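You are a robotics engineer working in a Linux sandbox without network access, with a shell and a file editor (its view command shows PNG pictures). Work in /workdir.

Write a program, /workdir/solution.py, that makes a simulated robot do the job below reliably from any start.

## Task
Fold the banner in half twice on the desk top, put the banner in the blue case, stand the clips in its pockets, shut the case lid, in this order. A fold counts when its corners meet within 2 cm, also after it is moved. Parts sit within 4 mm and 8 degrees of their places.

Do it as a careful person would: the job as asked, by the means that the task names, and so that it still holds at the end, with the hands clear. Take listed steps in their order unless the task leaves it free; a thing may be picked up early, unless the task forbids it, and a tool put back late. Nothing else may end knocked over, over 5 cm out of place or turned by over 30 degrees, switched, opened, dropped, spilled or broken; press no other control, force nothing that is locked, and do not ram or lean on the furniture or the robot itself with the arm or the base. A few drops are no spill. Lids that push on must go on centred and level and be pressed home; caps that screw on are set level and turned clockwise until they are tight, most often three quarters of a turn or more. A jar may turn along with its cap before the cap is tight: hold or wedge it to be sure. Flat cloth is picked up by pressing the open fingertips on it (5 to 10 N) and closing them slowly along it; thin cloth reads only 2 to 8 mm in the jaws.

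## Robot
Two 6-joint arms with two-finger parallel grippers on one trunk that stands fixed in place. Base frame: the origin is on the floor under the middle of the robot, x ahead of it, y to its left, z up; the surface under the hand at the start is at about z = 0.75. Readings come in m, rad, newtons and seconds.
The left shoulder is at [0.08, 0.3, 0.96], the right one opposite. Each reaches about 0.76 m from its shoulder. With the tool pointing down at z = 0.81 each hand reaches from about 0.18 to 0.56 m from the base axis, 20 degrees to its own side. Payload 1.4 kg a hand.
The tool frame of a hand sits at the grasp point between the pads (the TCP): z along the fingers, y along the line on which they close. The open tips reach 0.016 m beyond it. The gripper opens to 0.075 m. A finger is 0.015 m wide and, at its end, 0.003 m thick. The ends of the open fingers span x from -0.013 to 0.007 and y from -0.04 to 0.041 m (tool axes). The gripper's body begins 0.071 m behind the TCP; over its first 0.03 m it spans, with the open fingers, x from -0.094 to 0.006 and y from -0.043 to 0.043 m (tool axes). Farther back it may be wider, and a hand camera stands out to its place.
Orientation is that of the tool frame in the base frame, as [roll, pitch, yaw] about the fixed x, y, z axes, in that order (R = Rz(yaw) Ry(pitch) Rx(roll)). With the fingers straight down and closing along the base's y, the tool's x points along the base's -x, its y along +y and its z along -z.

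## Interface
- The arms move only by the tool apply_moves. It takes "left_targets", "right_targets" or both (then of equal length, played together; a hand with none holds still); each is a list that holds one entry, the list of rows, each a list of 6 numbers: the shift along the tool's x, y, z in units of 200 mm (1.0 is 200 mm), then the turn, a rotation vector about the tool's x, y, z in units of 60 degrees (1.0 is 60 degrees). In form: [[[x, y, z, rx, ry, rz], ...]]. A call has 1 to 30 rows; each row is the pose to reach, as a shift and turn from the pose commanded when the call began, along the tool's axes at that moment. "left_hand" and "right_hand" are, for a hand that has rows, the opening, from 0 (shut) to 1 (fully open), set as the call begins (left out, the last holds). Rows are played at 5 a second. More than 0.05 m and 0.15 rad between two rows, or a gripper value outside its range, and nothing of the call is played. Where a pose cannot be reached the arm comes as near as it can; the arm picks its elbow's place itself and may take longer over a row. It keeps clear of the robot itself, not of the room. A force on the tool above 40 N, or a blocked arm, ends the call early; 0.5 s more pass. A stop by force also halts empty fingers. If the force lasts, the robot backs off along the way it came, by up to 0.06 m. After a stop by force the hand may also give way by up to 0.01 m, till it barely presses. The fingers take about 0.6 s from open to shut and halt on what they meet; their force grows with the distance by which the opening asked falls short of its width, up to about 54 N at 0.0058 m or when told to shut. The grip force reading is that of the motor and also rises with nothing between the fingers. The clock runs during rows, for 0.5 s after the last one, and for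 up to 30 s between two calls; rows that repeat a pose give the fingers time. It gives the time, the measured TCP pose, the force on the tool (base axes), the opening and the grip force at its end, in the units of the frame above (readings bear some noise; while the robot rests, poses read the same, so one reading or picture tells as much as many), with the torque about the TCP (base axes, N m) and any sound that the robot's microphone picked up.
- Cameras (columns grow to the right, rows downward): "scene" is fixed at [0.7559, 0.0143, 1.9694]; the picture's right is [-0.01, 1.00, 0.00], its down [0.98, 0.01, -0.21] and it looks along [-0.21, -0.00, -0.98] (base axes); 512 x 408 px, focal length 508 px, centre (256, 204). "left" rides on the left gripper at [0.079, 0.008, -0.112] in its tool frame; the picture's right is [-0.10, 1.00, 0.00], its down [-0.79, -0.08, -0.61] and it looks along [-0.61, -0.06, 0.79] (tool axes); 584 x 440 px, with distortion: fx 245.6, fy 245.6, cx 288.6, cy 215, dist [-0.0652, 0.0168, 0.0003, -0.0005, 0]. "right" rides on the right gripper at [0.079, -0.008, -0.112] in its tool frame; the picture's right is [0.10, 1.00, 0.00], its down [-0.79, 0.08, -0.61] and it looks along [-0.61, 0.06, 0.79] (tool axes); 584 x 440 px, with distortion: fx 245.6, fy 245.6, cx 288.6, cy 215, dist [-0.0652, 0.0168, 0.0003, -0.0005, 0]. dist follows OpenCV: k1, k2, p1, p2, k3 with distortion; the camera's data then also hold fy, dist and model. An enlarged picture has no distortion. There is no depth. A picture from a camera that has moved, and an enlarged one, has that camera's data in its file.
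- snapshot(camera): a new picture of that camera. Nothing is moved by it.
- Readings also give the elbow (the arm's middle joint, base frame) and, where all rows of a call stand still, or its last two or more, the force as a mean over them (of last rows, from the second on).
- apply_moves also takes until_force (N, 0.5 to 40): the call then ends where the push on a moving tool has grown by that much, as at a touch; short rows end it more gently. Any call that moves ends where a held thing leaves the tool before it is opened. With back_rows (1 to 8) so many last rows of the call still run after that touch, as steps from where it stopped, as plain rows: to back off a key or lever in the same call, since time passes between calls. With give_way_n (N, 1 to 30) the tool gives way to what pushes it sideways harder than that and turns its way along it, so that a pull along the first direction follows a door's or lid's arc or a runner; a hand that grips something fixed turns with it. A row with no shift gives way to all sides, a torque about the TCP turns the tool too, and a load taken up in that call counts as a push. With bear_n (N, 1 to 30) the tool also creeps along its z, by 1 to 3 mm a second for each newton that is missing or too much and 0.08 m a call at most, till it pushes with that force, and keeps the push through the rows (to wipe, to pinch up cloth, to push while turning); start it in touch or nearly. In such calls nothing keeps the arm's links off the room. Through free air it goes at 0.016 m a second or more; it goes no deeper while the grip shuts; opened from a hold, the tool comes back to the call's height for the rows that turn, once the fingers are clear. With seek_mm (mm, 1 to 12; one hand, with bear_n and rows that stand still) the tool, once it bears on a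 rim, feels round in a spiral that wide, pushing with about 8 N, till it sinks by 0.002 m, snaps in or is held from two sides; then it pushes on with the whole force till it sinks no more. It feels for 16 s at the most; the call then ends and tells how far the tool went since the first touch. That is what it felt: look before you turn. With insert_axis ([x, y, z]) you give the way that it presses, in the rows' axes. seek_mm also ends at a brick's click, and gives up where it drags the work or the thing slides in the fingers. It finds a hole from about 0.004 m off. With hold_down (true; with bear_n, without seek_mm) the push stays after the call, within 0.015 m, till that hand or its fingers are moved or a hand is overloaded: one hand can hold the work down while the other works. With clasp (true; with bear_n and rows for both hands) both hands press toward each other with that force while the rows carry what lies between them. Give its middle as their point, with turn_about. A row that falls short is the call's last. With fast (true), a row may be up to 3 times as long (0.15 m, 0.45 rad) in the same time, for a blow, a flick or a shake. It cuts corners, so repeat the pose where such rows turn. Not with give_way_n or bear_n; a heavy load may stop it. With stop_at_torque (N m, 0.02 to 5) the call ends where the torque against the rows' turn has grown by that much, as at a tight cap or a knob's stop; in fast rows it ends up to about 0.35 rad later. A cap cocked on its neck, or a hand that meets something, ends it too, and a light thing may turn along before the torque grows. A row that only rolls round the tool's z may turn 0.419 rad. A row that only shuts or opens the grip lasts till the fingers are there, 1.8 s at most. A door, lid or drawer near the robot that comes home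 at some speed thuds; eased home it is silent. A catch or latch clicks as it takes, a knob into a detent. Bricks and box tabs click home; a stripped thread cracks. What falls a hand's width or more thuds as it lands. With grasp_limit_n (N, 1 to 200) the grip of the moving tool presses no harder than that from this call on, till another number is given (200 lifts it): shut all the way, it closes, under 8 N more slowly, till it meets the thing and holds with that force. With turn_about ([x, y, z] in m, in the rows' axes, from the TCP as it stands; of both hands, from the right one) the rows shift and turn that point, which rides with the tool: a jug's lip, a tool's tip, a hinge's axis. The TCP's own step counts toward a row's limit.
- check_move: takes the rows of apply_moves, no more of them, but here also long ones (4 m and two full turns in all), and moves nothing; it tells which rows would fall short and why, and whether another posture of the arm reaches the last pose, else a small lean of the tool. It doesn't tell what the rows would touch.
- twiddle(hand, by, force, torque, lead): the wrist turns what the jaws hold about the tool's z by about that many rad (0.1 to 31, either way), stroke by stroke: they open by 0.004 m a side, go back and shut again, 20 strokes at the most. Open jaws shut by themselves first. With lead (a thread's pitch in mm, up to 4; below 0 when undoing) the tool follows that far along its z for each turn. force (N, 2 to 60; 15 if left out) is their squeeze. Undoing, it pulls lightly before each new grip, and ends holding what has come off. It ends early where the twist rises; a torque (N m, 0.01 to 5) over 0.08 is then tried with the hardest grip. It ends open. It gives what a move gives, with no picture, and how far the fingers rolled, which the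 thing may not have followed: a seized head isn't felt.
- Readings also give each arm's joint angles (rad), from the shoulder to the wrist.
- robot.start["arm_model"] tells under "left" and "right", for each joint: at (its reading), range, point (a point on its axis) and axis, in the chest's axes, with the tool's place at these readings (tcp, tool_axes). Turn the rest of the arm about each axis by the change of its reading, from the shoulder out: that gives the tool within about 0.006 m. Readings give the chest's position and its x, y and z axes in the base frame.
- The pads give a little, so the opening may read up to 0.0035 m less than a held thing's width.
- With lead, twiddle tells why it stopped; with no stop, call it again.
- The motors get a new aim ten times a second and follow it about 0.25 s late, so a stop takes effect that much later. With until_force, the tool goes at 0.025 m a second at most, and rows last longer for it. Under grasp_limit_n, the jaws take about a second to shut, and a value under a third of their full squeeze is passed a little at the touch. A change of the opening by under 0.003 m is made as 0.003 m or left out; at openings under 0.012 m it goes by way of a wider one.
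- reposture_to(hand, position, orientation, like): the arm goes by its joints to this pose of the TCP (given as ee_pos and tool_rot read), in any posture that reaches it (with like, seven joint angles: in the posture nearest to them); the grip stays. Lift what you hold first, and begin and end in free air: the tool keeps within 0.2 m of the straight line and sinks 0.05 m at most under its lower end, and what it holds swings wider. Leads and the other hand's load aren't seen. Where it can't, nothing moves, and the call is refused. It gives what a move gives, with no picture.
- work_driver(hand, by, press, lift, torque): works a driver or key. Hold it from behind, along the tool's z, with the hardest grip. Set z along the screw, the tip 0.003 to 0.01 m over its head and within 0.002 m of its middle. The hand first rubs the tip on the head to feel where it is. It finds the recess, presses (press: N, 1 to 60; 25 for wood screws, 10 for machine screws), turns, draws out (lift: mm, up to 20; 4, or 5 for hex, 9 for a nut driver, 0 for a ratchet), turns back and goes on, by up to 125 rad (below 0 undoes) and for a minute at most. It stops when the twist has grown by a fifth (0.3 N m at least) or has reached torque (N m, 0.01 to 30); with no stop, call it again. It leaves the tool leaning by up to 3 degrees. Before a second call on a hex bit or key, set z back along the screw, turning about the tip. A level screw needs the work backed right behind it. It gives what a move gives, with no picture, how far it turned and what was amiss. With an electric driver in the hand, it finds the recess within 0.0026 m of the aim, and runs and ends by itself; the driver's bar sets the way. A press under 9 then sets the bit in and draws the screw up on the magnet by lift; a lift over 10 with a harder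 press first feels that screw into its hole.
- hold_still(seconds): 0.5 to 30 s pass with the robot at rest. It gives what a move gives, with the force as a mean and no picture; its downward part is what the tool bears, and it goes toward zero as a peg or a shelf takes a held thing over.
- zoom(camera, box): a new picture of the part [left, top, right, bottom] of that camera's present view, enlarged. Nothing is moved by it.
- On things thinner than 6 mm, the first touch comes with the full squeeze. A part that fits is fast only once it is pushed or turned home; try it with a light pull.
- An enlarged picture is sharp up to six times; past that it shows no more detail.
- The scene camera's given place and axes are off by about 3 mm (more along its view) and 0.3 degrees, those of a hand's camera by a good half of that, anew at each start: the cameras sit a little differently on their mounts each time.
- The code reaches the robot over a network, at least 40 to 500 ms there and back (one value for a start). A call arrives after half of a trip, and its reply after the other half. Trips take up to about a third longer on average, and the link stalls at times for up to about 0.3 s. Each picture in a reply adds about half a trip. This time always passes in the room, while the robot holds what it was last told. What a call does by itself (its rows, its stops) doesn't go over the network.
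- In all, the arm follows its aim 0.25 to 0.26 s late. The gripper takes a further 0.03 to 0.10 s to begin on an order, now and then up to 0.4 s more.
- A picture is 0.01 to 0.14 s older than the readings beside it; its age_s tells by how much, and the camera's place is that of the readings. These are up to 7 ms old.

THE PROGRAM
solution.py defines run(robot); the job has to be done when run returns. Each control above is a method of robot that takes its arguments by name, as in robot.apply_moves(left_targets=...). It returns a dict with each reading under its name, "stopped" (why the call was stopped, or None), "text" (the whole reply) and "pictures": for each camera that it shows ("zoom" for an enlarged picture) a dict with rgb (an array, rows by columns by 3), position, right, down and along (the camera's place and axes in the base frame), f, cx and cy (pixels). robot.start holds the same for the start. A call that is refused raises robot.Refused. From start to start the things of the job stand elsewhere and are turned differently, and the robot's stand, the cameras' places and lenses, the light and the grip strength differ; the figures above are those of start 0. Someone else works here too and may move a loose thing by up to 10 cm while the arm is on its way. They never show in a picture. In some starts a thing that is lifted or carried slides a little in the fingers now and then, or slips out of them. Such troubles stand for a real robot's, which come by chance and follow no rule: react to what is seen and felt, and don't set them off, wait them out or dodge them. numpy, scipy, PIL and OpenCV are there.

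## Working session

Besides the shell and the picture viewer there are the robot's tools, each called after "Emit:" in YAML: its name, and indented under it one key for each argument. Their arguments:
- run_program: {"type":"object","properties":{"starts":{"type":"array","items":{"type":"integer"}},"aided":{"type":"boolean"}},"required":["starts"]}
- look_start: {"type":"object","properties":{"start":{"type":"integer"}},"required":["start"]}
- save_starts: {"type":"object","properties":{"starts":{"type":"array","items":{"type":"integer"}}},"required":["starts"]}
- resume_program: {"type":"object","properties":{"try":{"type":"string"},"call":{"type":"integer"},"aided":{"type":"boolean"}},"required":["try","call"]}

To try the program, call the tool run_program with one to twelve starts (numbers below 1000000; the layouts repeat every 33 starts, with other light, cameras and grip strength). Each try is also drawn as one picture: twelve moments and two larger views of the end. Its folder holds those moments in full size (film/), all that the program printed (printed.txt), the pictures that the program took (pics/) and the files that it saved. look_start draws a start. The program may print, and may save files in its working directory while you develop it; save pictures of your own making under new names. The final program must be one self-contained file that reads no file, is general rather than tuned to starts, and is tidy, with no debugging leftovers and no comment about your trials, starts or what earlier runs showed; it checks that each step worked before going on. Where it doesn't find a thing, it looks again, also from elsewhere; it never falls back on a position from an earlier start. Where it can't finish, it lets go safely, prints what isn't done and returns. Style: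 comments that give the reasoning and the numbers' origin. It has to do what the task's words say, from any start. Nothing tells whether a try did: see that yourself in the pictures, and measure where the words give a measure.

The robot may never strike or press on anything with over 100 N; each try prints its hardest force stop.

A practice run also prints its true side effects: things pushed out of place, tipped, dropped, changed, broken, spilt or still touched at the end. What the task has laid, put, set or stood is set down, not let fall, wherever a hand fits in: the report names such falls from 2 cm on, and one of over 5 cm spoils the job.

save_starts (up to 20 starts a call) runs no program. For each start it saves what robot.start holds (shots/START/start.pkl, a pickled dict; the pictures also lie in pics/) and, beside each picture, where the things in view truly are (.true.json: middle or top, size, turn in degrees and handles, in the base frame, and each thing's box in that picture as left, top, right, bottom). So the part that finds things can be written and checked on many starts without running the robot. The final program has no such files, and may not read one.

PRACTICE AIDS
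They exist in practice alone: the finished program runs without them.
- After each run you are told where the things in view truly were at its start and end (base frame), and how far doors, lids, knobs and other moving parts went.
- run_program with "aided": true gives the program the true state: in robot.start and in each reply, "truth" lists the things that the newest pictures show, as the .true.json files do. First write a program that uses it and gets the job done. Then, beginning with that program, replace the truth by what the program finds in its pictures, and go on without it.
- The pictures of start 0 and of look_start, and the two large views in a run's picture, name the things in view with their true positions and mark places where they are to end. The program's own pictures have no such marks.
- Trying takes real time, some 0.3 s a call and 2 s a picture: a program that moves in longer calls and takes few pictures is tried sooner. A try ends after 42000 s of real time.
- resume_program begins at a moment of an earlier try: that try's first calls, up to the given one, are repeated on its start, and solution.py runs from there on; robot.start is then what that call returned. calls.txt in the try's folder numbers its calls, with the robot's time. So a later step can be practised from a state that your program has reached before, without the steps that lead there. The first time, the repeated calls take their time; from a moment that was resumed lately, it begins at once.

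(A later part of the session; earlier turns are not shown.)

```bash
cd /workdir && cat src/30_bannerview.py src/50_cloth.py src/55_spread.py
```

```text
# ---------------------------------------------------------------------------------------------
# Seeing the banner
# ---------------------------------------------------------------------------------------------

# Measured on the flat banner: its sides, and the middle of the pale stripe inside each short side.
LONG, SHORT, STRIPE = 0.40, 0.30, 0.03


class Tip:
    """A pointed place of the banner's outline, with the two edges that leave it."""

    def __init__(self, place, edges, index=0):
        self.place, self.edges, self.index = place, edges, index
        self.inward = unit(edges[0] + edges[1])
        self.angle = float(np.arccos(np.clip(edges[0] @ edges[1], -1, 1)))
        self.missing = 0.0  # how much of the point is cut off, as where it is tucked under

    @classmethod
    def square(cls, place, inward):
        return cls(place, [heading(bearing(inward) + side * np.pi / 4) for side in (-1, 1)])


class BannerView:
    """The banner's outline on the desk and the tips of that outline, from one picture."""

    def __init__(self, camera, low, high, height=0.002):
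        self.camera = camera
        self.chart = chart = Chart(low, high, height)
        self.tint = camera.sample(np.where(camera.hidden, 0, purpleness(camera.rgb)), chart.points)
        self.hidden = cv2.dilate(camera.sample(camera.hidden.astype(np.uint8), chart.points, 1), disc(4))
        self.hidden[[0, 1, -2, -1]] = self.hidden[:, [0, 1, -2, -1]] = 1
        ground = cv2.morphologyEx((self.tint > 0.3).astype(np.uint8), cv2.MORPH_OPEN, disc(1))
        # The print is too pale to tell from the floor by itself, but it is never far from the ground colour.
        mask = ground | (cv2.morphologyEx(ground, cv2.MORPH_CLOSE, disc(11)) & (self.tint > 0.06))
        labels, count = ndimage.label(ndimage.binary_fill_holes(cv2.morphologyEx(mask, cv2.MORPH_CLOSE, disc(2))))
        sizes = np.bincount(labels.ravel(), minlength=2)[1:]
        self.mask = labels == 1 + sizes.argmax()
        self.area = sizes.max() * chart.cell**2
        self.found = self.area > 4e-4
        self.tips, self.line = [], np.zeros((0, 2))
        if self.found:
            self.middle = chart.points[self.mask][:, :2].mean(0)
            self.line = self._even(chart.outline(self.mask))
            self.seen = chart.read(self.hidden, self.line) == 0
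            self.tips = self._find_tips()

    @staticmethod
    def _even(line):
        """The outline smoothed and with one point for each millimetre."""
        line = ndimage.gaussian_filter1d(line, 1.5, axis=0, mode="wrap")
        line = np.vstack([line, line[:1]])
        run = np.append(0, np.cumsum(np.linalg.norm(np.diff(line, axis=0), axis=1)))
        steps = np.arange(0, run[-1], 0.001)
        return np.column_stack([np.interp(steps, run, line[:, k]) for k in (0, 1)])

    def stretch(self, first, last):
        """The outline from one index to another, counterclockwise."""
        return self.line[np.arange(first, first + (last - first) % len(self.line) + 1) % len(self.line)]

    def _find_tips(self):
        line = self.line
        ahead, behind = np.roll(line, -18, 0) - line, np.roll(line, 18, 0) - line
        opening = (np.arctan2(behind[:, 1], behind[:, 0]) - np.arctan2(ahead[:, 1], ahead[:, 0])) % (2 * np.pi)
        sharpest = (opening == ndimage.minimum_filter1d(opening, 31, mode="wrap")) & (opening < np.radians(140))
        return [self._tip_at(index) for index in np.flatnonzero(sharpest & self.seen)]

    def _tip_at(self, index):
        sides = [self.line[(index + sign * np.arange(5, 26)) % len(self.line)] for sign in (1, -1)]
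        edges = [unit(side[10:].mean(0) - side[:10].mean(0)) for side in sides]
        tip = Tip(self.line[index], edges, index)
        if tip.angle > np.radians(150):
            tip.inward = across(unit(edges[0] - edges[1]))
        return tip

    def tip_toward(self, direction):
        """The place of the outline that sticks out farthest in a direction."""
        index = int(np.argmax(self.line @ direction))
        return min([tip for tip in self.tips if norm(tip.place - self.line[index]) < 0.012] or [self._tip_at(index)],
                   key=lambda tip: tip.angle)

    def corner(self, expected, within):
        """The square corner that lies turned like the expected one and near it, or None.

        It is where the two edges meet, which blur and a curled point disturb less than the outline's very end.
        """
        if not self.found:
            return None
        near = self.seen & (np.linalg.norm(self.line - expected.place, axis=1) < within + 0.03)
        index = int(np.argmin(np.where(near, self.line @ expected.inward, np.inf)))
        place = np.zeros(2)
        for sign, along, inward in ((1, *expected.edges), (-1, *expected.edges[::-1])):
            run = (index + sign * np.arange(10, 50)) % len(self.line)
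            points = self.line[run[self.seen[run]]]
            if len(points) < 12 or (points[-1] - points[0]) @ along < 0.0007 * len(points):
                return None
            place += inward * np.median(points @ inward)
        corner = Tip(place, expected.edges, index)
        corner.missing = max(0.0, (self.line[index] - place) @ expected.inward)
        return corner if near[index] and norm(place - expected.place) < within else None

    def printed(self, corners):
        """The share of the banner within a convex figure that is pale print."""
        figure = np.zeros(self.mask.shape, np.uint8)
        fill_hull(figure, ((np.array(corners) - self.chart.low) / self.chart.cell)[:, ::-1])
        inside = (figure & cv2.erode(self.mask.astype(np.uint8), disc(4))) > 0
        return ((self.tint < 0.35) & inside).sum() / max(inside.sum(), 1)

    def striped_edge(self, start, end):
        """The two ends of the uppermost layer's short side, told by its stripe, or None if that doesn't show.

        The side is expected to run from start to end with the banner on its left.
        """
        along, length = unit(end - start), norm(end - start)
        runs, depths = np.arange(-0.04, length + 0.04, 0.001), np.arange(-0.015, 0.08, 0.001)
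        tint = self.chart.read(self.tint, start + runs[:, None, None] * along + depths[:, None] * across(along))
        # The stripe is 8 mm wide and has the ground colour on both sides.
        ridge = np.minimum(tint[:, :-18], tint[:, 18:]) - tint[:, 9:-9]
        ridge, depths = ndimage.gaussian_filter1d(np.clip(ridge, -0.1, 0.4), 2.0, axis=1), depths[9:-9]
        # The path through it that gathers most while it wanders little.
        total, before = np.zeros(ridge.shape), np.zeros(ridge.shape, int)
        for row in range(len(runs)):
            ways = np.array([np.roll(total[row - 1], 1) - 0.1, total[row - 1], np.roll(total[row - 1], -1) - 0.1])
            ways[0, 0] = ways[2, -1] = -np.inf
            before[row], total[row] = ways.argmax(0) - 1, np.maximum(ways.max(0), 0) + ridge[row] - 0.1
        last, column = np.unravel_index(total.argmax(), total.shape)
        path = []
        for row in range(last, -1, -1):
            if total[row, column] <= 0:
                break
            path.append(start + runs[row] * along + (depths[column] - STRIPE) * across(along))
            column += before[row, column]
        return (path[-1], path[0]) if len(path) > 600 * length else None
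# ---------------------------------------------------------------------------------------------
# Handling cloth
# ---------------------------------------------------------------------------------------------

PINCH_DEPTH = 0.02  # the arm gives about 0.4 N for each millimetre, so this presses with some 8 N
NARROW = np.radians(50)
LAYER = 0.002  # what each layer adds to a stack's height
HANG_BACK = 0.065  # the banner hangs this far before the place to which its lower edge is drawn


class Pinch:
    """A way for a hand to pinch the cloth at a tip of its outline.

    One fingertip stands on the cloth, the other on the desk just outside it. The hand follows inward as they close,
    so the first stays where it is and the second pushes all layers up between them.
    """

    def __init__(self, hand, tip, yaw, tilt, opening, stack):
        self.hand, self.tip, self.yaw, self.tilt, self.opening, self.stack = hand, tip, yaw, tilt, opening, stack
        closing = across(heading(yaw))
        self.closing = closing if closing @ tip.inward >= 0 else -closing
        askew = np.arccos(min(self.closing @ tip.inward, 1))
        # Closing askew, the fingers stand farther in so that the inner one is still on the cloth.
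        self.inset = (opening / 2 - 0.006 + 0.011 * askew * (tip.angle > NARROW)) * tip.inward
        self.sweep = self.closing * opening / 2 * min(1.0, np.sqrt(2) * np.cos(askew))
        self.cost, self.anchor = 0.0, None

    def pose(self, rise, shift=(0, 0), shut=0.0):
        """The pose with the fingertips this far above the desk, once the fingers have shut by that share."""
        # The inner fingertip stands higher by the stack, so that the outer one stays on the desk under all layers.
        lean = self.stack / max(self.opening * (1 - shut), 0.02)
        axes = turn(np.append(-across(self.closing), 0) * lean) @ tool(self.yaw, self.tilt)
        return at(self.tip.place + self.inset + shift + shut * self.sweep, rise) - TIP * axes[:, 2], axes


class Lane:
    """A strip of the desk along which the banner is drawn out; its trailing edge comes to rest at the origin."""

    def __init__(self, origin, slant):
        self.origin, self.slant = np.array(origin), slant
        self.ahead, self.left = heading(slant), across(heading(slant))

    def point(self, ahead, left=0.0):
        return self.origin + ahead * self.ahead + left * self.left


class Grasp:
    """Both hands holding the banner side by side: their axes when the pair faces ahead, their span, the cloth's drop."""

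    def __init__(self, axes, span, drop):
        self.axes, self.span, self.drop = axes, span, drop

    def poses(self, lane, ahead, height):
        return {hand: fingertips_at(hand, at(lane.point(ahead, SIDE[hand] * self.span / 2), height),
                                    yawed(lane.slant) @ self.axes[hand]) for hand in HANDS}

    def stations(self, far):
        """Ahead and height from the hang on: the lower edge grazes the desk, so it trails instead of tucking under."""
        return [(-HANG_BACK, self.drop + 0.03), (-0.015, self.drop - 0.02), (0.125, self.drop - 0.1),
                (far, max(self.drop - far - 0.01, 0.012))]


class ClothHands(Crew):
    """The moves that spreading, folding and stowing have in common."""

    def holds(self, hand):
        """Shut on nothing the jaws read 0; a single layer reads about 0.8 mm."""
        return 0.0004 < self.arms.gap(hand) < 0.025

    def look(self):
        self.park()
        views = map(self.eyes.banner, chain([None], self.other_views()))
        view = next((view for view in views if view.found), None)
        if view is None:
            raise Trouble("the banner is not to be seen on the desk")
        dbg_view(view, self)
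        return view

    def pinch_choices(self, hand, tip, slack=1.0, opening=0.04, layers=1, later=None):
        """The pinches that the arm can make at a tip, best first.

        slack tells how freely the closing line may be turned; later is a place and a turn to which the grip has to go.
        """
        out, choices = outward(hand, tip.place), []
        # A blunt tip is gathered from its point inward; a narrow one is simply taken between the fingers.
        best = bearing(tip.inward) + (np.pi / 2 if tip.angle > NARROW else 0)
        for off in np.radians(np.arange(-180, 180, 10)):
            yaw = out + wrap(best + off - out)
            if abs(yaw - out) > MOST_TWIST or abs(wrap(off, np.pi)) > 2 * slack:
                continue
            cost = abs(wrap(off, np.pi)) / slack + 0.2 * abs(yaw - out)
            if later:
                cost += 8 * max(0.0, abs(wrap(yaw + later[1] - outward(hand, later[0]))) - MOST_TWIST + 0.05)
            for tilt in np.arange(0, 0.81, 0.1):
                pinch = Pinch(hand, tip, yaw, tilt, opening, layers * LAYER)
                if min(joint_room(hand, *pinch.pose(-0.015, shut=1)), joint_room(hand, *pinch.pose(0.04))) > 0.08:
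                    pinch.cost = cost + tilt / 0.4
                    choices.append(pinch)
        return [pinch for pinch in sorted(choices, key=lambda pinch: pinch.cost)[:60]
                if self.case.clearance(hand, pinch.pose(0)) > 0.01 and off_trunk(hand, pinch.pose(0)) > 0.005
                and min(self.case.clearance(hand, pinch.pose(rise), walls=False) for rise in (0, 0.1)) > 0.03]

    @staticmethod
    def pair_of(left, right):
        """The best two of the hands' choices that leave room between the arms, or None."""
        for pair in sorted(product(left, right), key=lambda pair: pair[0].cost + pair[1].cost)[:900]:
            if all(between_arms({p.hand: p.pose(rise, shut=1) for p in pair}) > 0.012 for rise in (0, 0.05)):
                return pair
        return None

    def pinch(self, pinches, flat=False):
        """Make these pinches; one that comes up empty is made once more, larger. Returns whether all hold.

        On flat cloth the hand's own camera finds the corner anew, and each pinch notes where on the cloth it holds.
        """
        arms, open_hands = self.arms, list(pinches)
        self.travel({p.hand: p.pose(0.04) for p in pinches}, {p.hand: p.opening for p in pinches}, 0.12, wait=1)
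        for _ in range(2):
            for p in open_hands if flat else ():
                corner = self.eyes.corner(p.hand, p.tip, 0.025, p.stack)
                if corner is None:
                    return False
                p.tip = corner
            self._press_and_close(open_hands)
            open_hands = [p for p in open_hands if not self.holds(p.hand)]
            if not open_hands:
                return True
            for p in open_hands:
                vars(p).update(vars(Pinch(p.hand, p.tip, p.yaw, p.tilt, p.opening + 0.015, p.stack)))
                p.inset = p.inset + (0 if flat else 0.008) * p.tip.inward
            arms.follow({p.hand: [p.pose(0.04)] for p in open_hands}, 0.1, {p.hand: p.opening for p in open_hands}, wait=2)
        return False

    def _press_and_close(self, pinches):
        arms = self.arms
        arms.follow({p.hand: [p.pose(0.012)] for p in pinches}, 0.1, wait=1)
        # Going on the same way, the joints keep the same lag, so what is off here can be taken out on the way down.
        shifts = {p.hand: (p.pose(0.012)[0] - arms.pose(p.hand)[0])[:2] for p in pinches}
        arms.follow({p.hand: [p.pose(-PINCH_DEPTH, shifts[p.hand])] for p in pinches}, 0.07)
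        for p in pinches:
            p.anchor = fingertips(arms.pose(p.hand))[:2] + p.sweep
        dbg_pinch(self, pinches, 'press')
        steps = max(2, round(max(p.opening for p in pinches) / 0.02))
        for share in np.arange(1, steps + 1) / steps:
            arms.play({p.hand: [p.pose(-PINCH_DEPTH, shifts[p.hand], share)] for p in pinches},
                      {p.hand: p.opening * (1 - share) for p in pinches}, grasp_limit_n=30)
        dbg_pinch(self, pinches, 'shut')
        arms.follow({p.hand: [p.pose(0.025, shut=1)] for p in pinches}, 0.12)
        dbg_pinch(self, pinches, 'up')

    def let_go(self):
        """Set down what the hands hold, in the middle of the free desk if it hangs from them, and draw them back."""
        arms = self.arms
        holding = [hand for hand in HANDS if self.holds(hand)]
        if any(fingertips(arms.pose(hand))[2] > DESK_Z + 0.045 for hand in holding):
            self.park([hand for hand in HANDS if hand not in holding])
            paths = {}
            for hand in holding:
                place = np.array([self.edge + 0.17, self.case.place[1] + 0.38 + 0.1 * SIDE[hand]])
                axes, height = tool(outward(hand, place)), arms.aim[hand][0][2] - DESK_Z
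                paths[hand] = [fingertips_at(hand, at(place, share * height + 0.015), axes) for share in (0.8, 0.4, 0)]
            arms.follow(paths, 0.2)
        if holding:
            arms.grip(dict.fromkeys(holding, 0.04))
        self.park()

    def carry(self, stations, speed=0.2, **options):
        """Both hands through a list of pairs of poses. Returns whether both still hold."""
        stopped = self.arms.follow({hand: [station[hand] for station in stations] for hand in HANDS}, speed, **options)
        return not stopped and all(map(self.holds, HANDS))

    def span(self):
        return norm(fingertips(self.arms.pose("left")) - fingertips(self.arms.pose("right")))

    def lanes(self, width, rest, far, also=None, apart=0.035):
        """The lanes beside the case for a cloth this wide, those first in which the arms stretch least.

        also is a further place in the lane, as ahead and left, that the left hand will have to reach;
        apart is the least distance of the cloth from the case.
        """
        def strain(lane):
            reaches = [norm(lane.point(far, SIDE[hand] * (width / 2 - 0.024)) - ARM_ROOT[hand]) for hand in HANDS]
            reaches += [norm(lane.point(*also) - ARM_ROOT["left"])] if also else []
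            return sum(max(0.0, reach - 0.5)**2 for reach in reaches) + 0.03 * lane.slant**2 + 0.004 * lane.origin[1]

        beside = self.case.place[1] + CASE_HALF + apart
        return sorted((Lane([self.edge + rest + 0.1 * slant, beside + aside + width / 2 * np.cos(slant)], slant)
                       for slant in np.arange(0, 0.36, 0.05) for aside in np.arange(0, 0.55 - width, 0.01)), key=strain)

    def lane_for(self, grasp, lanes, stations):
        """The first of the lanes in which the right arm stays clear of case and lid."""
        def room(lane):
            poses = [grasp.poses(lane, *station)["right"] for station in stations]
            return min(min(self.case.clearance("right", pose, walls=False) - 0.03, self.case.clearance("right", pose) - 0.015)
                       for pose in poses)

        return next((lane for lane in lanes if room(lane) > 0), max(lanes, key=lambda lane: lane.origin[1]))

    def hang(self, grasp, lane):
        """Lift what both hands hold off the desk, turning the pair to face along the lane. Returns whether they hold."""
        left, right = (fingertips(self.arms.aim[hand]) for hand in HANDS)
        middle, slant = (left + right) / 2, wrap(bearing(left - right) - np.pi / 2)
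        goal, span = at(lane.point(-HANG_BACK), grasp.drop + 0.06), norm((left - right)[:2])
        stations = []
        for share in np.linspace(0, 1, 7)[1:]:
            # The pair turns before it is high, where the forearms would be in each other's way.
            turned = min(1.0, 1.5 * share)
            way = Lane((middle + (goal - middle) * share)[:2], slant + (lane.slant - slant) * turned)
            station = {}
            for hand, start in zip(HANDS, (left, right)):
                before = yawed(-slant) @ self.arms.aim[hand][1]
                axes = yawed(way.slant) @ turn(turn_between(before, grasp.axes[hand]) * turned) @ before
                place = way.point(0, SIDE[hand] * (span + (grasp.span - span) * share) / 2)
                station[hand] = fingertips_at(hand, np.append(place, start[2] + (goal[2] - start[2]) * share**0.8), axes)
            stations.append(station)
        return self.carry(stations, 0.25)

    def shake(self, swings):
        """A few jerks make layers that cling to each other fall open."""
        rows = {hand: [within_reach(hand, (self.arms.aim[hand][0] + swing * share, self.arms.aim[hand][1]))
                       for share in (1, 1, 0, 0, 1, 1, 0, 0, 1, 0)] for hand, swing in swings.items()}
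        self.arms.play_all(rows, wait=6)
        return all(map(self.holds, swings))

    def shake_out(self, lane):
        return self.shake({hand: np.append(0.05 * lane.ahead - 0.015 * SIDE[hand] * lane.left, -0.03) for hand in HANDS})
# ---------------------------------------------------------------------------------------------
# Spreading the banner out
# ---------------------------------------------------------------------------------------------

DIAGONAL = np.hypot(LONG, SHORT)
GRIP_INSET = 0.024  # a pinched corner is held about this far from both its edges


class Spreader(ClothHands):
    """Opens the heap out: by a corner, then by the diagonal, then by an edge.

    Each time the banner is hung and laid down again, the part that hung lowest lies nearest to the robot, and smooth.
    """

    def take_diagonal(self, view):
        """Hung by a corner, the banner's lowest point is the opposite one: lay that down and take it too."""
        arms = self.arms
        tips = sorted(view.tips or [view.tip_toward([-1, 0])], key=lambda tip: tip.angle - 5 * norm(tip.place - view.middle))
        choices = [(choice, tip) for tip in tips[:4] for choice in self.pinch_choices("left", tip)[:1]]
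        if not choices:
            return self.fetch(view)
        pinch, _ = min(choices, key=lambda c: 0.3 * c[0].cost + c[1].angle - 5 * norm(c[1].place - view.middle))
        if not self.pinch([pinch]):
            return False
        x, y = self.edge + 0.1, max(self.case.place[1] + 0.17, -0.15)
        path = [((pinch.tip.place + [x, y + 0.2]) / 2, 0.3), ((x, y), 0.52), ((x, y + 0.1), 0.43), ((x, y + 0.27), 0.28),
                ((x, y + 0.39), 0.19)]
        path = [fingertips_at("left", at(*station), tool(outward("left", station[0]))) for station in path]
        if arms.go("left", *path[:2], speed=0.3, wait=2) or not self.shake({"left": np.array([0.0, 0.05, -0.06])}):
            return False
        dbg_hung(self, 'single')
        if arms.go("left", *path[2:], speed=0.3) or not self.holds("left"):
            return False
        view = self.eyes.banner()
        dbg_view(view, self)
        if not view.found:
            return False
        return self.pinch_any(self.pinch_choices("right", view.tip_toward(unit(view.middle - path[-1][0][:2]) + [0, -1])))

    def pinch_any(self, choices):
        return bool(choices) and self.pinch(choices[:1])

    def fetch(self, view):
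        """With no tip in the left hand's reach, draw the banner nearer by any part of it."""
        for hand, toward in product(HANDS, ([-1, 0], [-1, 1], [-1, -1])):
            if self.pinch_any(self.pinch_choices(hand, view.tip_toward(toward))):
                point = fingertips(self.arms.aim[hand])
                self.arms.go(hand, fingertips_at(hand, point + [-0.05, 0, 0.2], tool(outward(hand, point))))
                break
        return False

    @staticmethod
    def upper_edges(view):
        """Laid by its diagonal the banner is two triangles, one on the other. The short and long edge of the upper one.

        Only the front is printed, so the upper triangle is the one whose apex looks like the part where both overlap.
        """
        left, right = view.tip_toward([0.3, 1]), view.tip_toward([0.3, -1])
        along = unit(left.place - right.place)
        toward, middle = across(along), (left.place + right.place) / 2
        front_on_top = view.printed([middle - 0.14 * along + 0.03 * toward, middle + 0.14 * along + 0.03 * toward,
                                     middle + 0.14 * toward]) > 0.04
        best, most = [], -np.inf
        for apex in view.tips:
            height, offset = (apex.place - middle) @ toward, (apex.place - middle) @ along
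            if height > 0.1:
                near, far = (left, right) if offset > 0 else (right, left)
                short = unit(near.place - apex.place)
                inward = across(short) * np.sign(across(short) @ (far.place - apex.place))
                front = view.printed([apex.place + a * short + b * inward for a, b in product((0.01, 0.09), (0.012, 0.05))]) > 0.06
                worth = 1.0 * (front == front_on_top) + 5 * height - abs(apex.angle - np.pi / 2)
                if worth > most:
                    edges = [(left, apex), (apex, right)]
                    best, most = edges if offset > 0 else edges[::-1], worth
        return best

    @staticmethod
    def clean_edge(view, lane, length):
        """The trailing edge's two corners if they are square, that far apart and joined by a straight outline, or None."""
        left, right = (view.tip_toward(side * lane.left - lane.ahead) for side in (1, -1))
        along = unit(left.place - right.place)
        corners = [view.corner(Tip.square(tip.place, -across(along) - side * along), 0.015) for tip, side in ((left, 1), (right, -1))]
        if None in corners:
            return None
        bends = np.abs((view.stretch(corners[0].index, corners[1].index) - corners[0].place) @ across(along)).max()
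        off = norm(corners[0].place - corners[1].place) - length
        log('edge', mm(corners[0].place), mm(corners[1].place), 'off', mm(off), 'bends', mm(bends), 'missing', mm([c.missing for c in corners]))
        return corners if -0.02 < off < 0.012 and bends < 0.015 and max(corner.missing for corner in corners) < 0.008 else None

    def take(self, edges):
        """Pinch the first of these pairs of tips that the hands can reach. Returns whether both hold."""
        for tips in edges:
            pair = self.pair_of(*(self.pinch_choices(hand, tip, layers=2) for hand, tip in zip(HANDS, tips)))
            if pair:
                return self.pinch(pair)
        return False

    def hang_and_lay(self, least):
        """Hang the banner taut, shake it and lay it out. Returns the lane and the length of what was held, or None.

        least is the shortest that this can be.
        """
        arms = self.arms
        slant = bearing(arms.aim["left"][0] - arms.aim["right"][0]) - np.pi / 2
        # Hands that point nearly along their arms take least room; a twisted grip does no harm at this stage.
        axes = {hand: tool(np.clip(wrap(yaw_of(arms.aim[hand][1]) - slant) + 0.4 * SIDE[hand], -0.7, 0.7) - 0.4 * SIDE[hand])
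                for hand in HANDS}
        drops = {SHORT: LONG - GRIP_INSET, LONG: SHORT - GRIP_INSET, DIAGONAL: LONG * SHORT / DIAGONAL}
        grasp = Grasp(axes, min(self.span() - 0.01, least - 0.09), drops[least])
        lane = self.lanes(least, 0.06, 0.2)[0]
        if not self.hang(grasp, lane):
            return None
        grasp.span = max(grasp.span, least - 0.14)
        # The arms are soft: where the hands no longer follow, the cloth is taut.
        while grasp.span < DIAGONAL + 0.02 and self.span() > grasp.span - 0.016 - 0.2 * (grasp.span <= least - 0.14):
            grasp.span += 0.025
            if not self.carry([grasp.poses(lane, -HANG_BACK, grasp.drop + 0.06)], 0.1):
                return None
        grasp.span = self.span() - 0.005
        held = min(drops, key=lambda length: abs(length - 2 * GRIP_INSET - grasp.span))
        log('taut', mm(grasp.span), 'held', held)
        grasp.drop, far = drops[held], 0.22
        stations = grasp.stations(far) + [(far, 0.012)]
        lane = self.lane_for(grasp, self.lanes(grasp.span + 2 * GRIP_INSET, 0.04 if held == DIAGONAL else 0.07, far), stations[-2:])
        if not (self.carry([grasp.poses(lane, -HANG_BACK, grasp.drop + 0.07)]) and self.shake_out(lane)):
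            return None
        dbg_hung(self, 'shaken')
        return (lane, held) if self.carry([grasp.poses(lane, *station) for station in stations], 0.17) else None

    def spread(self, rounds, make_room):
        """Returns the two near corners once a short side lies smooth there with the print upward, or None."""
        laid, repeats = None, 0
        for _ in range(rounds):
            if laid is None:
                make_room()
            view = self.look()
            lane, held = laid or (None, None)
            edges = []
            if held == DIAGONAL:
                edges, repeats = self.upper_edges(view), 0
            elif held and view.area > 0.055 and repeats < 3:
                corners = self.clean_edge(view, lane, held)
                if corners and held == SHORT and view.striped_edge(corners[0].place, corners[1].place):
                    return corners
                near = [view.tip_toward(side * lane.left - lane.ahead) for side in (1, -1)]
                far = [view.tip_toward(side * lane.left + lane.ahead) for side in (1, -1)]
                edges = [near] if held == SHORT else [(far[0], near[0]), (near[1], far[1])]
                repeats += corners is None
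            log('ROUND', 'edge' if edges else 'diagonal', held)
            holding = self.take(edges) if edges else self.take_diagonal(view)
            laid = self.hang_and_lay(SHORT if edges else DIAGONAL) if holding else None
            self.let_go()
        return None
```

```bash
cd /workdir && cat src/60_fold.py src/65_stow.py; ls runs | tail -14; nproc; free -g
```

```text
# ---------------------------------------------------------------------------------------------
# Folding
# ---------------------------------------------------------------------------------------------


class Folder(Spreader):
    """Each fold: take an end by its corners, hang the banner, lay its lower half down, and bring the end back onto it."""

    def grasp_for(self, pinches, length, lane, free):
        """The grasp that keeps the pinches' yaw on the cloth, leaning apart or with the free hand turned as room requires."""
        left, right = pinches
        slant = bearing(left.anchor - right.anchor) - np.pi / 2
        span = norm(left.anchor - right.anchor) - 0.002
        drop = length - np.mean([(p.anchor - p.tip.place) @ heading(slant) for p in pinches])
        twists = [0, -0.4, 0.4, -0.8, 0.8, -1.2, 1.2] if free else [0]
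        best, most = None, -np.inf
        for twist, *leans in sorted(product(twists, *[(0, 0.2, 0.35, 0.5)] * 2), key=lambda way: abs(way[0]) + 2 * (way[1] + way[2])):
            grasp = Grasp({p.hand: tool(p.yaw - slant + twist * (p.hand == free), lean) for p, lean in zip(pinches, leans)}, span, drop)
            room = min(between_arms(grasp.poses(lane, *station)) for station in (grasp.stations(0.18)[0], (0.18, drop - 0.19), (0.03, 0.01)))
            if room > most:
                best, most = grasp, room
            if room > 0.015:
                break
        log('grasp', {h: (round(np.degrees(yaw_of(best.axes[h]))), round(float(np.arccos(-best.axes[h][2, 2])), 2)) for h in HANDS}, mm(most), 'span', mm(span), 'drop', mm(drop))
        return best

    def fold(self, tips, length, layers, lead):
        """Fold the banner by the end with these tips. Returns the lane and the lower corners as last seen, or None.

        The lead hand's corner is laid most exactly. After the first fold, the other hand holds no corner, only the fold.
        """
        width, half = norm(tips[0].place - tips[1].place), length / 2
        free = OTHER[lead] if layers > 1 else None
        far = half - 0.015
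        # The next step needs the left hand at the strip's right end, or the right one between packet and case.
        lanes = self.lanes(width, 0.07, far, apart=0.06) if free else self.lanes(width, 0.07, far, (GRIP_INSET, GRIP_INSET - width / 2), 0.09)
        turning = wrap(lanes[0].slant + np.pi / 2 - bearing(tips[0].place - tips[1].place))
        pinches = self.pair_of(*(
            self.pinch_choices(hand, tip, 1.2 if hand == free else 0.5, layers=layers,
                               later=(lanes[0].point(0.03, SIDE[hand] * width / 2), turning)) for hand, tip in zip(HANDS, tips)))
        if pinches is None or not self.pinch(pinches, flat=True):
            return None
        # Where the hands hold the cloth, from the lead hand's corner, in the axes of the held end.
        end = Lane(pinches[HANDS.index(lead)].tip.place, bearing(pinches[0].tip.place - pinches[1].tip.place) - np.pi / 2)
        anchors = {p.hand: ((p.anchor - end.origin) @ end.ahead, (p.anchor - end.origin) @ end.left) for p in pinches}
        grasp = self.grasp_for(pinches, length, lanes[0], free)
        stations = grasp.stations(far)[:3] + [(far, grasp.drop - half - 0.005), (0.62 * half, 0.55 * half), (0.075, 0.055)]
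        lane = self.lane_for(grasp, lanes, stations[3:] + [(0.02, 0.005)])
        log('lane', mm(lane.origin), round(lane.slant, 2), 'anchors', {h: mm(a) for h, a in anchors.items()})
        if not self.hang(grasp, lane):
            return None
        for attempt in range(3):
            if attempt and not (self.carry([grasp.poses(lane, 0.1, 0.6 * grasp.drop), grasp.poses(lane, -HANG_BACK, grasp.drop + 0.07)])
                                and self.shake_out(lane)):
                return None
            self.arms.grip(dict.fromkeys(HANDS, 0.0))
            dbg_hung(self, 'hang')
            if not self.carry([grasp.poses(lane, *station) for station in stations], [0.15] * 4 + [0.12] * 2):
                return None
            corners = self.lower_corners(grasp, lane, width, layers, free)
            if corners:
                break
        else:
            self.carry([grasp.poses(lane, 0.1, 0.015)])
            return None
        slant = lane.slant if free else bearing(corners["left"] - corners["right"]) - np.pi / 2
        end = Lane(corners[lead], slant)

        def over(short, height):
            places = {hand: end.point(ahead + short, left - 0.002 * SIDE[hand] * (hand != lead)) for hand, (ahead, left) in anchors.items()}
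            return {hand: fingertips_at(hand, at(places[hand], height), yawed(slant) @ grasp.axes[hand]) for hand in HANDS}

        if not self.carry([over(0.012, 0.028), over(0, 0.006 + 2 * layers * LAYER)], 0.06):
            return None
        self.arms.settle(HANDS, 0.0025, 2)
        dbg_release(self, 'down')
        self.arms.grip(dict.fromkeys(HANDS, 0.065))
        self.arms.follow({hand: [within_reach(hand, raised(self.arms.aim[hand], 0.05))] for hand in HANDS}, 0.1)
        dbg_release(self, 'open')
        return Lane(end.point(0, -SIDE[lead] * width / 2), slant), corners

    def lower_corners(self, grasp, lane, width, layers, free):
        """The trailing edge's corners as the hands' cameras see them, or None if one is tucked under or isn't found."""
        corners = {}
        for ahead in (0.075, 0.05, 0.1):
            if ahead != 0.075 and not self.carry([grasp.poses(lane, ahead, 0.055)], 0.1):
                return None
            for hand in HANDS:
                if hand != free and hand not in corners:
                    expected = Tip.square(lane.point(0, SIDE[hand] * width / 2), lane.ahead - SIDE[hand] * lane.left)
                    corner = self.eyes.corner(hand, expected, 0.06, layers * LAYER)
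                    if corner and corner.missing > 0.009:
                        return None
                    if corner:
                        corners[hand] = corner.place
            if len(corners) == (1 if free else 2):
                return corners if free or abs(norm(corners["left"] - corners["right"]) - SHORT) < 0.015 else None
        return None

    def fold_once(self, corners):
        """Short side onto short side. Returns the tips of the strip's right end if the corners meet, else None."""
        folded = self.fold(corners, LONG, 1, "right")
        self.let_go()
        if folded is None:
            return None
        (lane, lower), view = folded, self.look()
        upper = view.striped_edge(lower["left"], lower["right"])
        dbg_fold(self, 1)
        if not upper:
            return None
        misses = [top - lower[hand] for hand, top in zip(HANDS, upper)]
        # Once the strip hangs from its right end, a sideways miss there skews the fold and shows at the other end.
        misses.append(misses[1] + 2 * SHORT / LONG * (misses[1] @ lane.left) * lane.ahead)
        log('FOLD1 seen', mm(misses))
        if max(map(norm, misses)) > 0.04:
            return None
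        far = view.tip_toward(lane.ahead - lane.left)
        ends = [view.corner(Tip.square(place, ahead * lane.ahead + lane.left), 0.03) for place, ahead in ((lower["right"], 1), (far.place, -1))]
        log('ends', [e and mm(e.place) for e in ends])
        return None if None in ends else ends

    def fold_again(self, tips):
        """The strip's right end onto its left one. Returns whether the corners meet."""
        folded = self.fold(tips, SHORT, 2, "left")
        self.let_go()
        if folded is None:
            return False
        (lane, lower), view = folded, self.look()
        upper = view.striped_edge(lower["left"] + (SHORT / 2 - 0.01) * lane.ahead, lower["left"])
        log('FOLD2 seen', upper and mm(upper[1] - lower["left"]))
        dbg_fold(self, 2)
        return view.area < 0.045
# ---------------------------------------------------------------------------------------------
# Putting the banner in the case
# ---------------------------------------------------------------------------------------------

BAY_X = (DIVIDER_X[1] + CASE_INSIDE) / 2  # the middle of the banner's part of the case


class Stower(Folder):
    """Takes the packet by the first fold, far from the corners, and draws it over the case's wall."""

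    def stow(self):
        view = self.look()
        self.locate_case()
        arms, case = self.arms, self.case
        box = cv2.boxPoints(cv2.minAreaRect(view.line.astype(np.float32))).astype(float)
        box = box[np.argsort(box[:, 1])]
        side, length = box[:2].mean(0), norm(box[2:].mean(0) - box[:2].mean(0))
        inward = unit(box[2:].mean(0) - side)
        tip = Tip.square(side - 0.003 * inward, inward)
        slant = bearing(inward) - np.pi / 2
        # Fingers swung outward keep the wrist away from the lid.
        pinches = [Pinch("right", tip, slant, tilt, 0.07, 4 * LAYER) for tilt in np.arange(0.2, 0.8, 0.1)]
        pinch = next((p for p in pinches if joint_room("right", *p.pose(-0.015, shut=1)) > 0.08), None)
        log('STOW', mm(side), mm(length), round(slant, 2), pinch and pinch.tilt, pinch and mm(case.clearance("right", pinch.pose(0))))
        if pinch is None or not self.pinch([pinch]):
            return False
        dbg_hung(self, 'lifted')
        behind = length - (pinch.anchor - side) @ inward
        rest = length / 2 - behind

        def station(y, height, lean=0.2):
            axes = yawed(case.yaw) @ turn([lean, 0, 0]) @ tool(0, 0.25)
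            return fingertips_at("right", case.point([BAY_X, y, height]), axes)

        start = case.local(at(pinch.anchor, 0))[1]
        if self.variant:
            path = [station(max(start - 0.02, 0.2), 0.1), station(max(start - 0.02, 0.17), behind + 0.07, 0), station(0.115, behind + 0.06, 0),
                    station(0.105, behind + 0.01, 0), station(0.06, behind - 0.03), station(rest + 0.02, 0.05)]
        else:
            path = [station(max(start - 0.04, 0.19), 0.08), station(0.14, 0.095), station(0.08, 0.09), station(0.02, 0.065), station(rest - 0.01, 0.055)]
        for part in (path[:3], path[3:]):
            if arms.go("right", *part, speed=0.1, wait=1) or not self.holds("right"):
                return False
            dbg_hung(self, 'over'); self.eyes.from_hand("right")
        arms.go("right", station(rest, CASE_FLOOR + 0.012), speed=0.05)
        dbg_release(self, 'down')
        arms.play({"right": [station(rest - 0.012 * step, CASE_FLOOR + 0.014, 0.1) for step in (1, 2)]}, {"right": 0.06})
        arms.go("right", within_reach("right", raised(arms.aim["right"], 0.08)), speed=0.1)
        dbg_release(self, 'open')
        self.park()
        return self.stowed()

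    def stowed(self):
        """Whether the banner lies within the walls and clear of the pockets."""
        eyes = self.eyes
        self.locate_case()
        low, high = self.case.place - 0.2, self.case.place + [0.2, 0.3]
        view = BannerView(eyes.desk(low, high), low, high, 0.015)
        dbg_view(view, self)
        if not view.found:
            return False
        local = self.case.local(np.column_stack([view.line, np.zeros(len(view.line))]))
        log('STOWED x', mm([local[:, 0].min(), local[:, 0].max()]), 'y', mm([local[:, 1].min(), local[:, 1].max()]))
        dbg_fold(self, 3)
        return local[:, 0].min() > DIVIDER_X[0] - 0.003 and np.abs(local[:, :2]).max() < CASE_HALF
019_start0
019_start5
020_start0
020_start1
020_start10
020_start13
020_start16
020_start2
020_start22
020_start24
020_start3
020_start4
020_start5
020_start6
2
               total        used        free      shared  buff/cache   available
Mem:               3           0           3           0           0           3
Swap:              0           0           0
```

```bash
cd /workdir && ls runs/020_start16 | head -40; head -5 runs/020_start16/calls.txt | cut -c1-300; cut -c1-220 runs/020_start16/log.txt | head -60
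```

```text
calls.txt
ck_cal.pkl
film
film.png
log.txt
pics
printed.txt
solution.py
view01.jpg
view02.jpg
view03.jpg
1 2.0 s apply_moves
2 2.2 s snapshot
3 2.7 s zoom
4 3.0 s zoom
5 4.9 s apply_moves
[2.0|8] case [432,-513] [  0.2 105.2] 0.88
[2.0|10] cal scene [ 1.   1.3 -1.8] [-0.08  0.04 -0.05] 0.86
[4.9|16] cal right [ 0.9 19.9 -7.6] [3.63 5.15 2.28] 0.93
[7.1|23] cal right [1.7 0.2 1.9] [-0.05 -0.21  0.4 ] 0.82
[10.4|32] cal right [ 11.2 -12.9  -0.5] [ 0.02  1.65 -0.31] 0.91
[15.8|47] cal left [-19.1   5.   -3.1] [ 0.49  0.2  -0.39] 0.84
[17.8|53] cal left [-2.9  4.7 -1.8] [-0.79 -1.61  0.24] 0.76
[20.0|60] cal left [-1.4 -2.8 10. ] [0.04 0.01 0.01] 0.6
[23.2|69] checkpoint cal 18
[23.2|70] clips [('[266,94]', 90, np.float64(0.99)), ('[283,235]', 21, np.float64(1.0)), ('[363,216]', 80, np.float64(0.95)), ('[425,111]', 16, np.float64(1.0))]
[27.2|82] sight l [5,8] 88 foot 0 0.99
[29.9|89] pick l [271,102] yaw -92 tilt 0.0 twist 3.1 off [0,1,-1]
[32.0|96] gap 0.0246
[37.1|114] put l [402,272] off [-2,2,-1] [-0.3, -0.2, 6.0]
[41.9|128] clips [('[283,235]', 21, np.float64(1.0)), ('[363,215]', 80, np.float64(0.96)), ('[400,276]', -3, np.float64(1.0)), ('[425,111]', 16, np.float64(1.0))]
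[45.2|137] sight l [3,-1] 16 foot 1 0.99
[47.8|143] pick l [428,111] yaw 16 tilt 0.0 twist 0.0 off [2,2,0]
[49.4|148] gap 0.0243
[53.1|161] put l [472,272] off [0,5,1] [2.7, -0.4, 5.5]
[57.9|174] clips [('[283,235]', 21, np.float64(1.0)), ('[363,215]', 80, np.float64(0.97)), ('[400,276]', -3, np.float64(1.0)), ('[464,281]', -2, np.float64(1.0))]
[57.9|178]   ban  [[430,-39,10],[481,-119,2],[619,-169,1],[628,-154,29]] 0.3 58 [95,147,33,230]
[57.9|178] ROUND diagonal None
[68.7|226] pinch l [422,-46] ang 46 yaw -13 tilt 0.1 askew 80  press 1,0,4 shut -3,1,2 up 6,-4,15 gap 0.0018
[77.4|301]    single corners-left [[1,0,-1],[-1,0,-24],[-2,-10,-43],[6,0,-32]]
[80.5|329]   ban  [[357,243,198],[337,138,1],[358,-118,1],[359,110,1]] 0.33 213 [224,257,228,238]
[89.8|430] pinch r [338,-121] ang 70 yaw 16 tilt 0.0 askew 0  press -1,1,-5 shut 17,-4,-4 up 23,-6,26 gap 0.0009
[98.3|503] taut 462 held 0.5
[103.3|538]    shaken corners-left [[0,0,0],[1,-12,-23],[2,-47,-7],[6,-30,-18]]
[112.0|583]   ban  [[562,169,7],[329,1,1],[517,-333,1],[448,-169,1]] 0.69 16 [287,383,178,357]
[112.0|583] ROUND edge 0.5
[122.4|621] pinch l [551,163] ang 75 yaw -13 tilt 0.1 askew 0  press -2,-8,4 shut 16,-0,3 up 18,-1,42 gap 0.0
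[122.4|622] pinch r [319,-3] ang 100 yaw 87 tilt 0.0 askew 0  press 19,12,65 shut 38,7,66 up 69,-66,104 gap 0.0
[133.1|676] pinch l [551,163] ang 75 yaw -13 tilt 0.1 askew 0  press 0,-0,5 shut 26,6,5 up 26,-4,40 gap 0.0015
[133.1|678] pinch r [319,-3] ang 100 yaw 87 tilt 0.0 askew 0  press 19,12,66 shut 43,6,63 up 74,-74,105 gap 0.0006
[147.0|781] taut 527 held 0.5
[147.0|781] Traceback (most recent call last):
  File "solution.py", line 2128, in run
    try: main(Spy(robot))
         ~~~~^^^^^^^^^^^^
  File "solution.py", line 2223, in main
    corners=cloth.spread(6-2*attempt,clips.clear_lane)
  File "solution.py", line 1548, in spread
    laid = self.hang_and_lay(SHORT if edges else DIAGONAL) if holding else None
           ~~~~~~~~~~~~~~~~~^^^^^^^^^^^^^^^^^^^^^^^^^^^^^^
  File "solution.py", line 1521, in hang_and_lay
    lane = self.lane_for(grasp, self.lanes(grasp.span + 2 * GRIP_INSET, 0.04 if held == DIAGONAL else 0.07, far), stations[-2:])
  File "solution.py", line 1368, in lane_for
    return next((lane for lane in lanes if room(lane) > 0), max(lanes, key=lambda lane: lane.origin[1]))
                                                            ~~~^^^^^^^^^^^^^^^^^^^^^^^^^^^^^^^^^^^^^^^^
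ValueError: max() iterable argument is empty
```

```bash
cd /workdir && for s in 3 4 10; do echo "== $s"; grep -E "ban |shaken|ROUND|pinch|taut|edge" runs/020_start$s/log.txt | sed -E 's/\|[0-9]+\]/]/; s/ press.*gap/ gap/' | cut -c1-150 | head -42; done
```

```text
== 3
[92.6]   ban  [[355,111,10],[431,87,1],[589,81,1],[458,128,46]] 0.23 84 [80,158,146,110]
[92.6] ROUND diagonal None
[101.4] pinch l [362,107] ang 63 yaw -66 tilt 0.0 askew 0  gap 0.0
[109.7] pinch l [362,107] ang 63 yaw -66 tilt 0.0 askew 0  gap 0.0
[131.8]   ban  [[385,113,10],[438,89,1],[589,81,1],[466,130,48]] 0.22 83 [59,151,140,91]
[131.8] ROUND diagonal None
[141.3] pinch l [411,68] ang 101 yaw -57 tilt 0.0 askew 0  gap 0.0
[150.0] pinch l [411,68] ang 101 yaw -57 tilt 0.0 askew 0  gap 0.0
[171.8]   ban  [[420,123,1],[477,112,1],[582,81,1],[647,178,1]] 0.33 56 [58,109,117,234]
[171.8] ROUND diagonal None
[185.5] pinch l [424,114] ang 48 yaw 60 tilt 0.0 askew 90  gap 0.0
[193.3] pinch l [424,114] ang 48 yaw 60 tilt 0.0 askew 90  gap 0.012
[205.4]   ban  [[315,254,175],[367,145,2],[403,-87,5],[339,107,1]] 0.28 211 [211,235,204,229]
[213.8] pinch r [408,-90] ang 51 yaw 26 tilt 0.0 askew 0  gap 0.0015
[220.7] taut 457 held 0.5
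[225.7]    shaken corners-left [[-3,1,-3],[-1,-11,-21],[2,-44,-1],[1,-25,-20]]
[233.7]   ban  [[476,404,1],[334,240,1],[536,-67,6],[363,111,4]] 0.57 30 [217,368,248,314]
[233.7] ROUND edge 0.5
[243.9] pinch l [365,105] ang 104 yaw -86 tilt 0.0 askew 0  gap 0.0
[243.9] pinch r [535,-71] ang 69 yaw -6 tilt 0.2 askew 0  gap 0.0
[252.2] pinch l [365,105] ang 104 yaw -86 tilt 0.0 askew 0  gap 0.0018
[252.2] pinch r [535,-71] ang 69 yaw -6 tilt 0.2 askew 0  gap 0.0
[276.4]   ban  [[483,406,1],[333,235,1],[568,-32,1],[379,115,3]] 0.55 28 [227,356,239,309]
[276.4] ROUND diagonal None
[285.4] pinch l [495,394] ang 87 yaw 11 tilt 0.0 askew 0  gap 0.0013
[297.2]   ban  [[352,248,188],[387,137,0],[392,-171,2],[383,22,1]] 0.37 190 [221,308,193,295]
[307.8] pinch r [388,-176] ang 94 yaw 125 tilt 0.0 askew 40  gap 0.002
[314.9] taut 510 held 0.5
    laid = self.hang_and_lay(SHORT if edges else DIAGONAL) if holding else None
== 4
[72.2]   ban  [[384,37,26],[457,-7,0],[636,-19,1],[621,103,2]] 0.25 66 [89,179,123,247]
[72.2] ROUND diagonal None
[82.5] pinch l [384,36] ang 19 yaw -13 tilt 0.0 askew 90  gap 0.0089
[93.5]   ban  [[403,249,219],[440,235,1],[404,-16,24],[457,155,1]] 0.22 243 [222,255,180,243]
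[103.0] pinch r [446,-19] ang 146 yaw 16 tilt 0.0 askew 0  gap 0.0022
[109.3] taut 406 held 0.5
[114.1]    shaken corners-left [[-2,1,0],[0,-12,-21],[-4,-39,1],[5,-27,-15]]
[122.2]   ban  [[596,215,1],[408,77,1],[577,-255,6],[487,-86,1]] 0.59 28 [233,373,192,320]
[122.2] ROUND edge 0.5
[132.1] pinch l [593,212] ang 95 yaw 18 tilt 0.3 askew 0  gap 0.0111
[132.1] pinch r [410,75] ang 98 yaw 72 tilt 0.1 askew 10  gap 0.0016
[137.4] taut 215 held 0.3
[142.2]    shaken corners-left [[1,1,-5],[0,-23,-1],[1,-24,-41],[2,3,-40]]
[151.7]   ban  [[628,133,16],[603,-119,13],[306,-149,1],[315,142,1]] 0.73 36 [253,299,291,313]
[151.7] edge [312,142] [304,-148] off -9 bends 5 missing [6,4]
[151.7] ROUND edge 0.3
[160.8] pinch l [316,139] ang 100 yaw 41 tilt 0.0 askew 0  gap 0.0016
[160.8] pinch r [309,-148] ang 92 yaw -44 tilt 0.0 askew 0  gap 0.0
[170.6] pinch r [309,-148] ang 92 yaw -44 tilt 0.0 askew 0  gap 0.0016
[177.5] taut 269 held 0.3
[182.3]    shaken corners-left [[4,-2,-41],[4,-29,-38],[0,-29,1],[1,-1,-1]]
[191.7]   ban  [[335,126,1],[354,-145,1],[581,-148,26],[601,125,11]] 0.78 26 [272,228,274,266]
[191.7] ROUND edge 0.3
[201.5] pinch l [339,125] ang 90 yaw 45 tilt 0.0 askew 0  gap 0.0
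[201.5] pinch r [355,-160] ang 132 yaw -25 tilt 0.0 askew 0  gap 0.0
[210.7] pinch l [339,125] ang 90 yaw 45 tilt 0.0 askew 0  gap 0.0016
[210.7] pinch r [355,-160] ang 132 yaw -25 tilt 0.0 askew 0  gap 0.0019
[218.2] taut 271 held 0.3
[223.1]    shaken corners-left [[0,0,-1],[0,-27,-1],[1,-34,-36],[4,-6,-40]]
[232.6]   ban  [[586,135,20],[582,-143,1],[385,-202,8],[342,83,2]] 0.75 21 [279,206,288,250]
[232.6] edge [341,83] [382,-207] off -7 bends 5 missing [3,7]
[232.6] ROUND edge 0.3
[242.3] pinch l [343,82] ang 92 yaw -125 tilt 0.0 askew 0  gap 0.0
[242.3] pinch r [387,-202] ang 104 yaw -34 tilt 0.0 askew 0  gap 0.0
[252.6] pinch l [343,82] ang 92 yaw -125 tilt 0.0 askew 0  gap 0.0022
[252.6] pinch r [387,-202] ang 104 yaw -34 tilt 0.0 askew 0  gap 0.0016
[259.7] taut 267 held 0.3
[264.5]    shaken corners-left [[0,1,-40],[4,-27,-39],[-1,-27,0],[1,-1,-1]]
[275.6]   ban  [[322,164,1],[342,-109,1],[615,-133,8],[627,124,11]] 0.74 20 [274,274,257,308]
[275.6] ROUND edge 0.3
[285.7] pinch l [325,163] ang 89 yaw 40 tilt 0.0 askew 0  gap 0.0
[285.7] pinch r [324,-105] ang 128 yaw 114 tilt 0.0 askew 0  gap 0.0
== 10
[92.1]   ban  [[450,269,19],[518,205,1],[685,155,12],[597,251,43]] 0.23 84 [95,175,134,150]
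[92.1] ROUND diagonal None
[105.8] pinch l [608,110] ang 73 yaw 4 tilt 0.4 askew 0  gap 0.0018
[118.9]   ban  [[464,117,6],[369,125,3],[465,314,127],[496,176,9]] 0.2 193 [95,246,184,67]
[130.9] pinch r [418,116] ang 125 yaw -7 tilt 0.4 askew 0  gap 0.0014
[136.6] taut 331 held 0.4
[142.4]    shaken corners-left [[3,-35,-18],[-7,-12,-21],[4,4,-6],[2,-20,-18]]
[153.1]   ban  [[485,-38,4],[426,239,9],[653,287,1],[508,121,1]] 0.4 57 [283,232,220,161]
[153.1] ROUND diagonal 0.4
[164.8] pinch l [419,238] ang 88 yaw 49 tilt 0.0 askew 0  gap 0.0015
[178.1]   ban  [[466,186,1],[431,306,178],[481,143,1],[395,-47,1]] 0.34 201 [217,246,209,244]
[189.7] pinch r [354,-50] ang 87 yaw -35 tilt 0.0 askew 0  gap 0.0022
[198.9] taut 456 held 0.5
[204.6]    shaken corners-left [[3,-15,-24],[2,1,-2],[13,-32,-16],[11,-45,0]]
[215.3]   ban  [[356,274,1],[577,455,3],[550,112,1],[626,-5,1]] 0.66 32 [286,344,140,388]
[215.3] ROUND edge 0.5
[229.2] pinch l [567,452] ang 110 yaw -7 tilt 0.2 askew 0  gap 0.0018
[229.2] pinch r [351,273] ang 94 yaw 88 tilt 0.7 askew 0  gap 0.0018
[237.7] taut 248 held 0.3
[243.1]    shaken corners-left [[1,-25,-2],[2,0,-2],[3,2,-37],[-1,-25,-39]]
[254.3]   ban  [[594,-87,22],[577,176,2],[368,194,1],[345,-96,1]] 0.69 29 [264,210,291,250]
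[254.3] edge [360,191] [340,-92] off -16 bends 3 missing [2,0]
```

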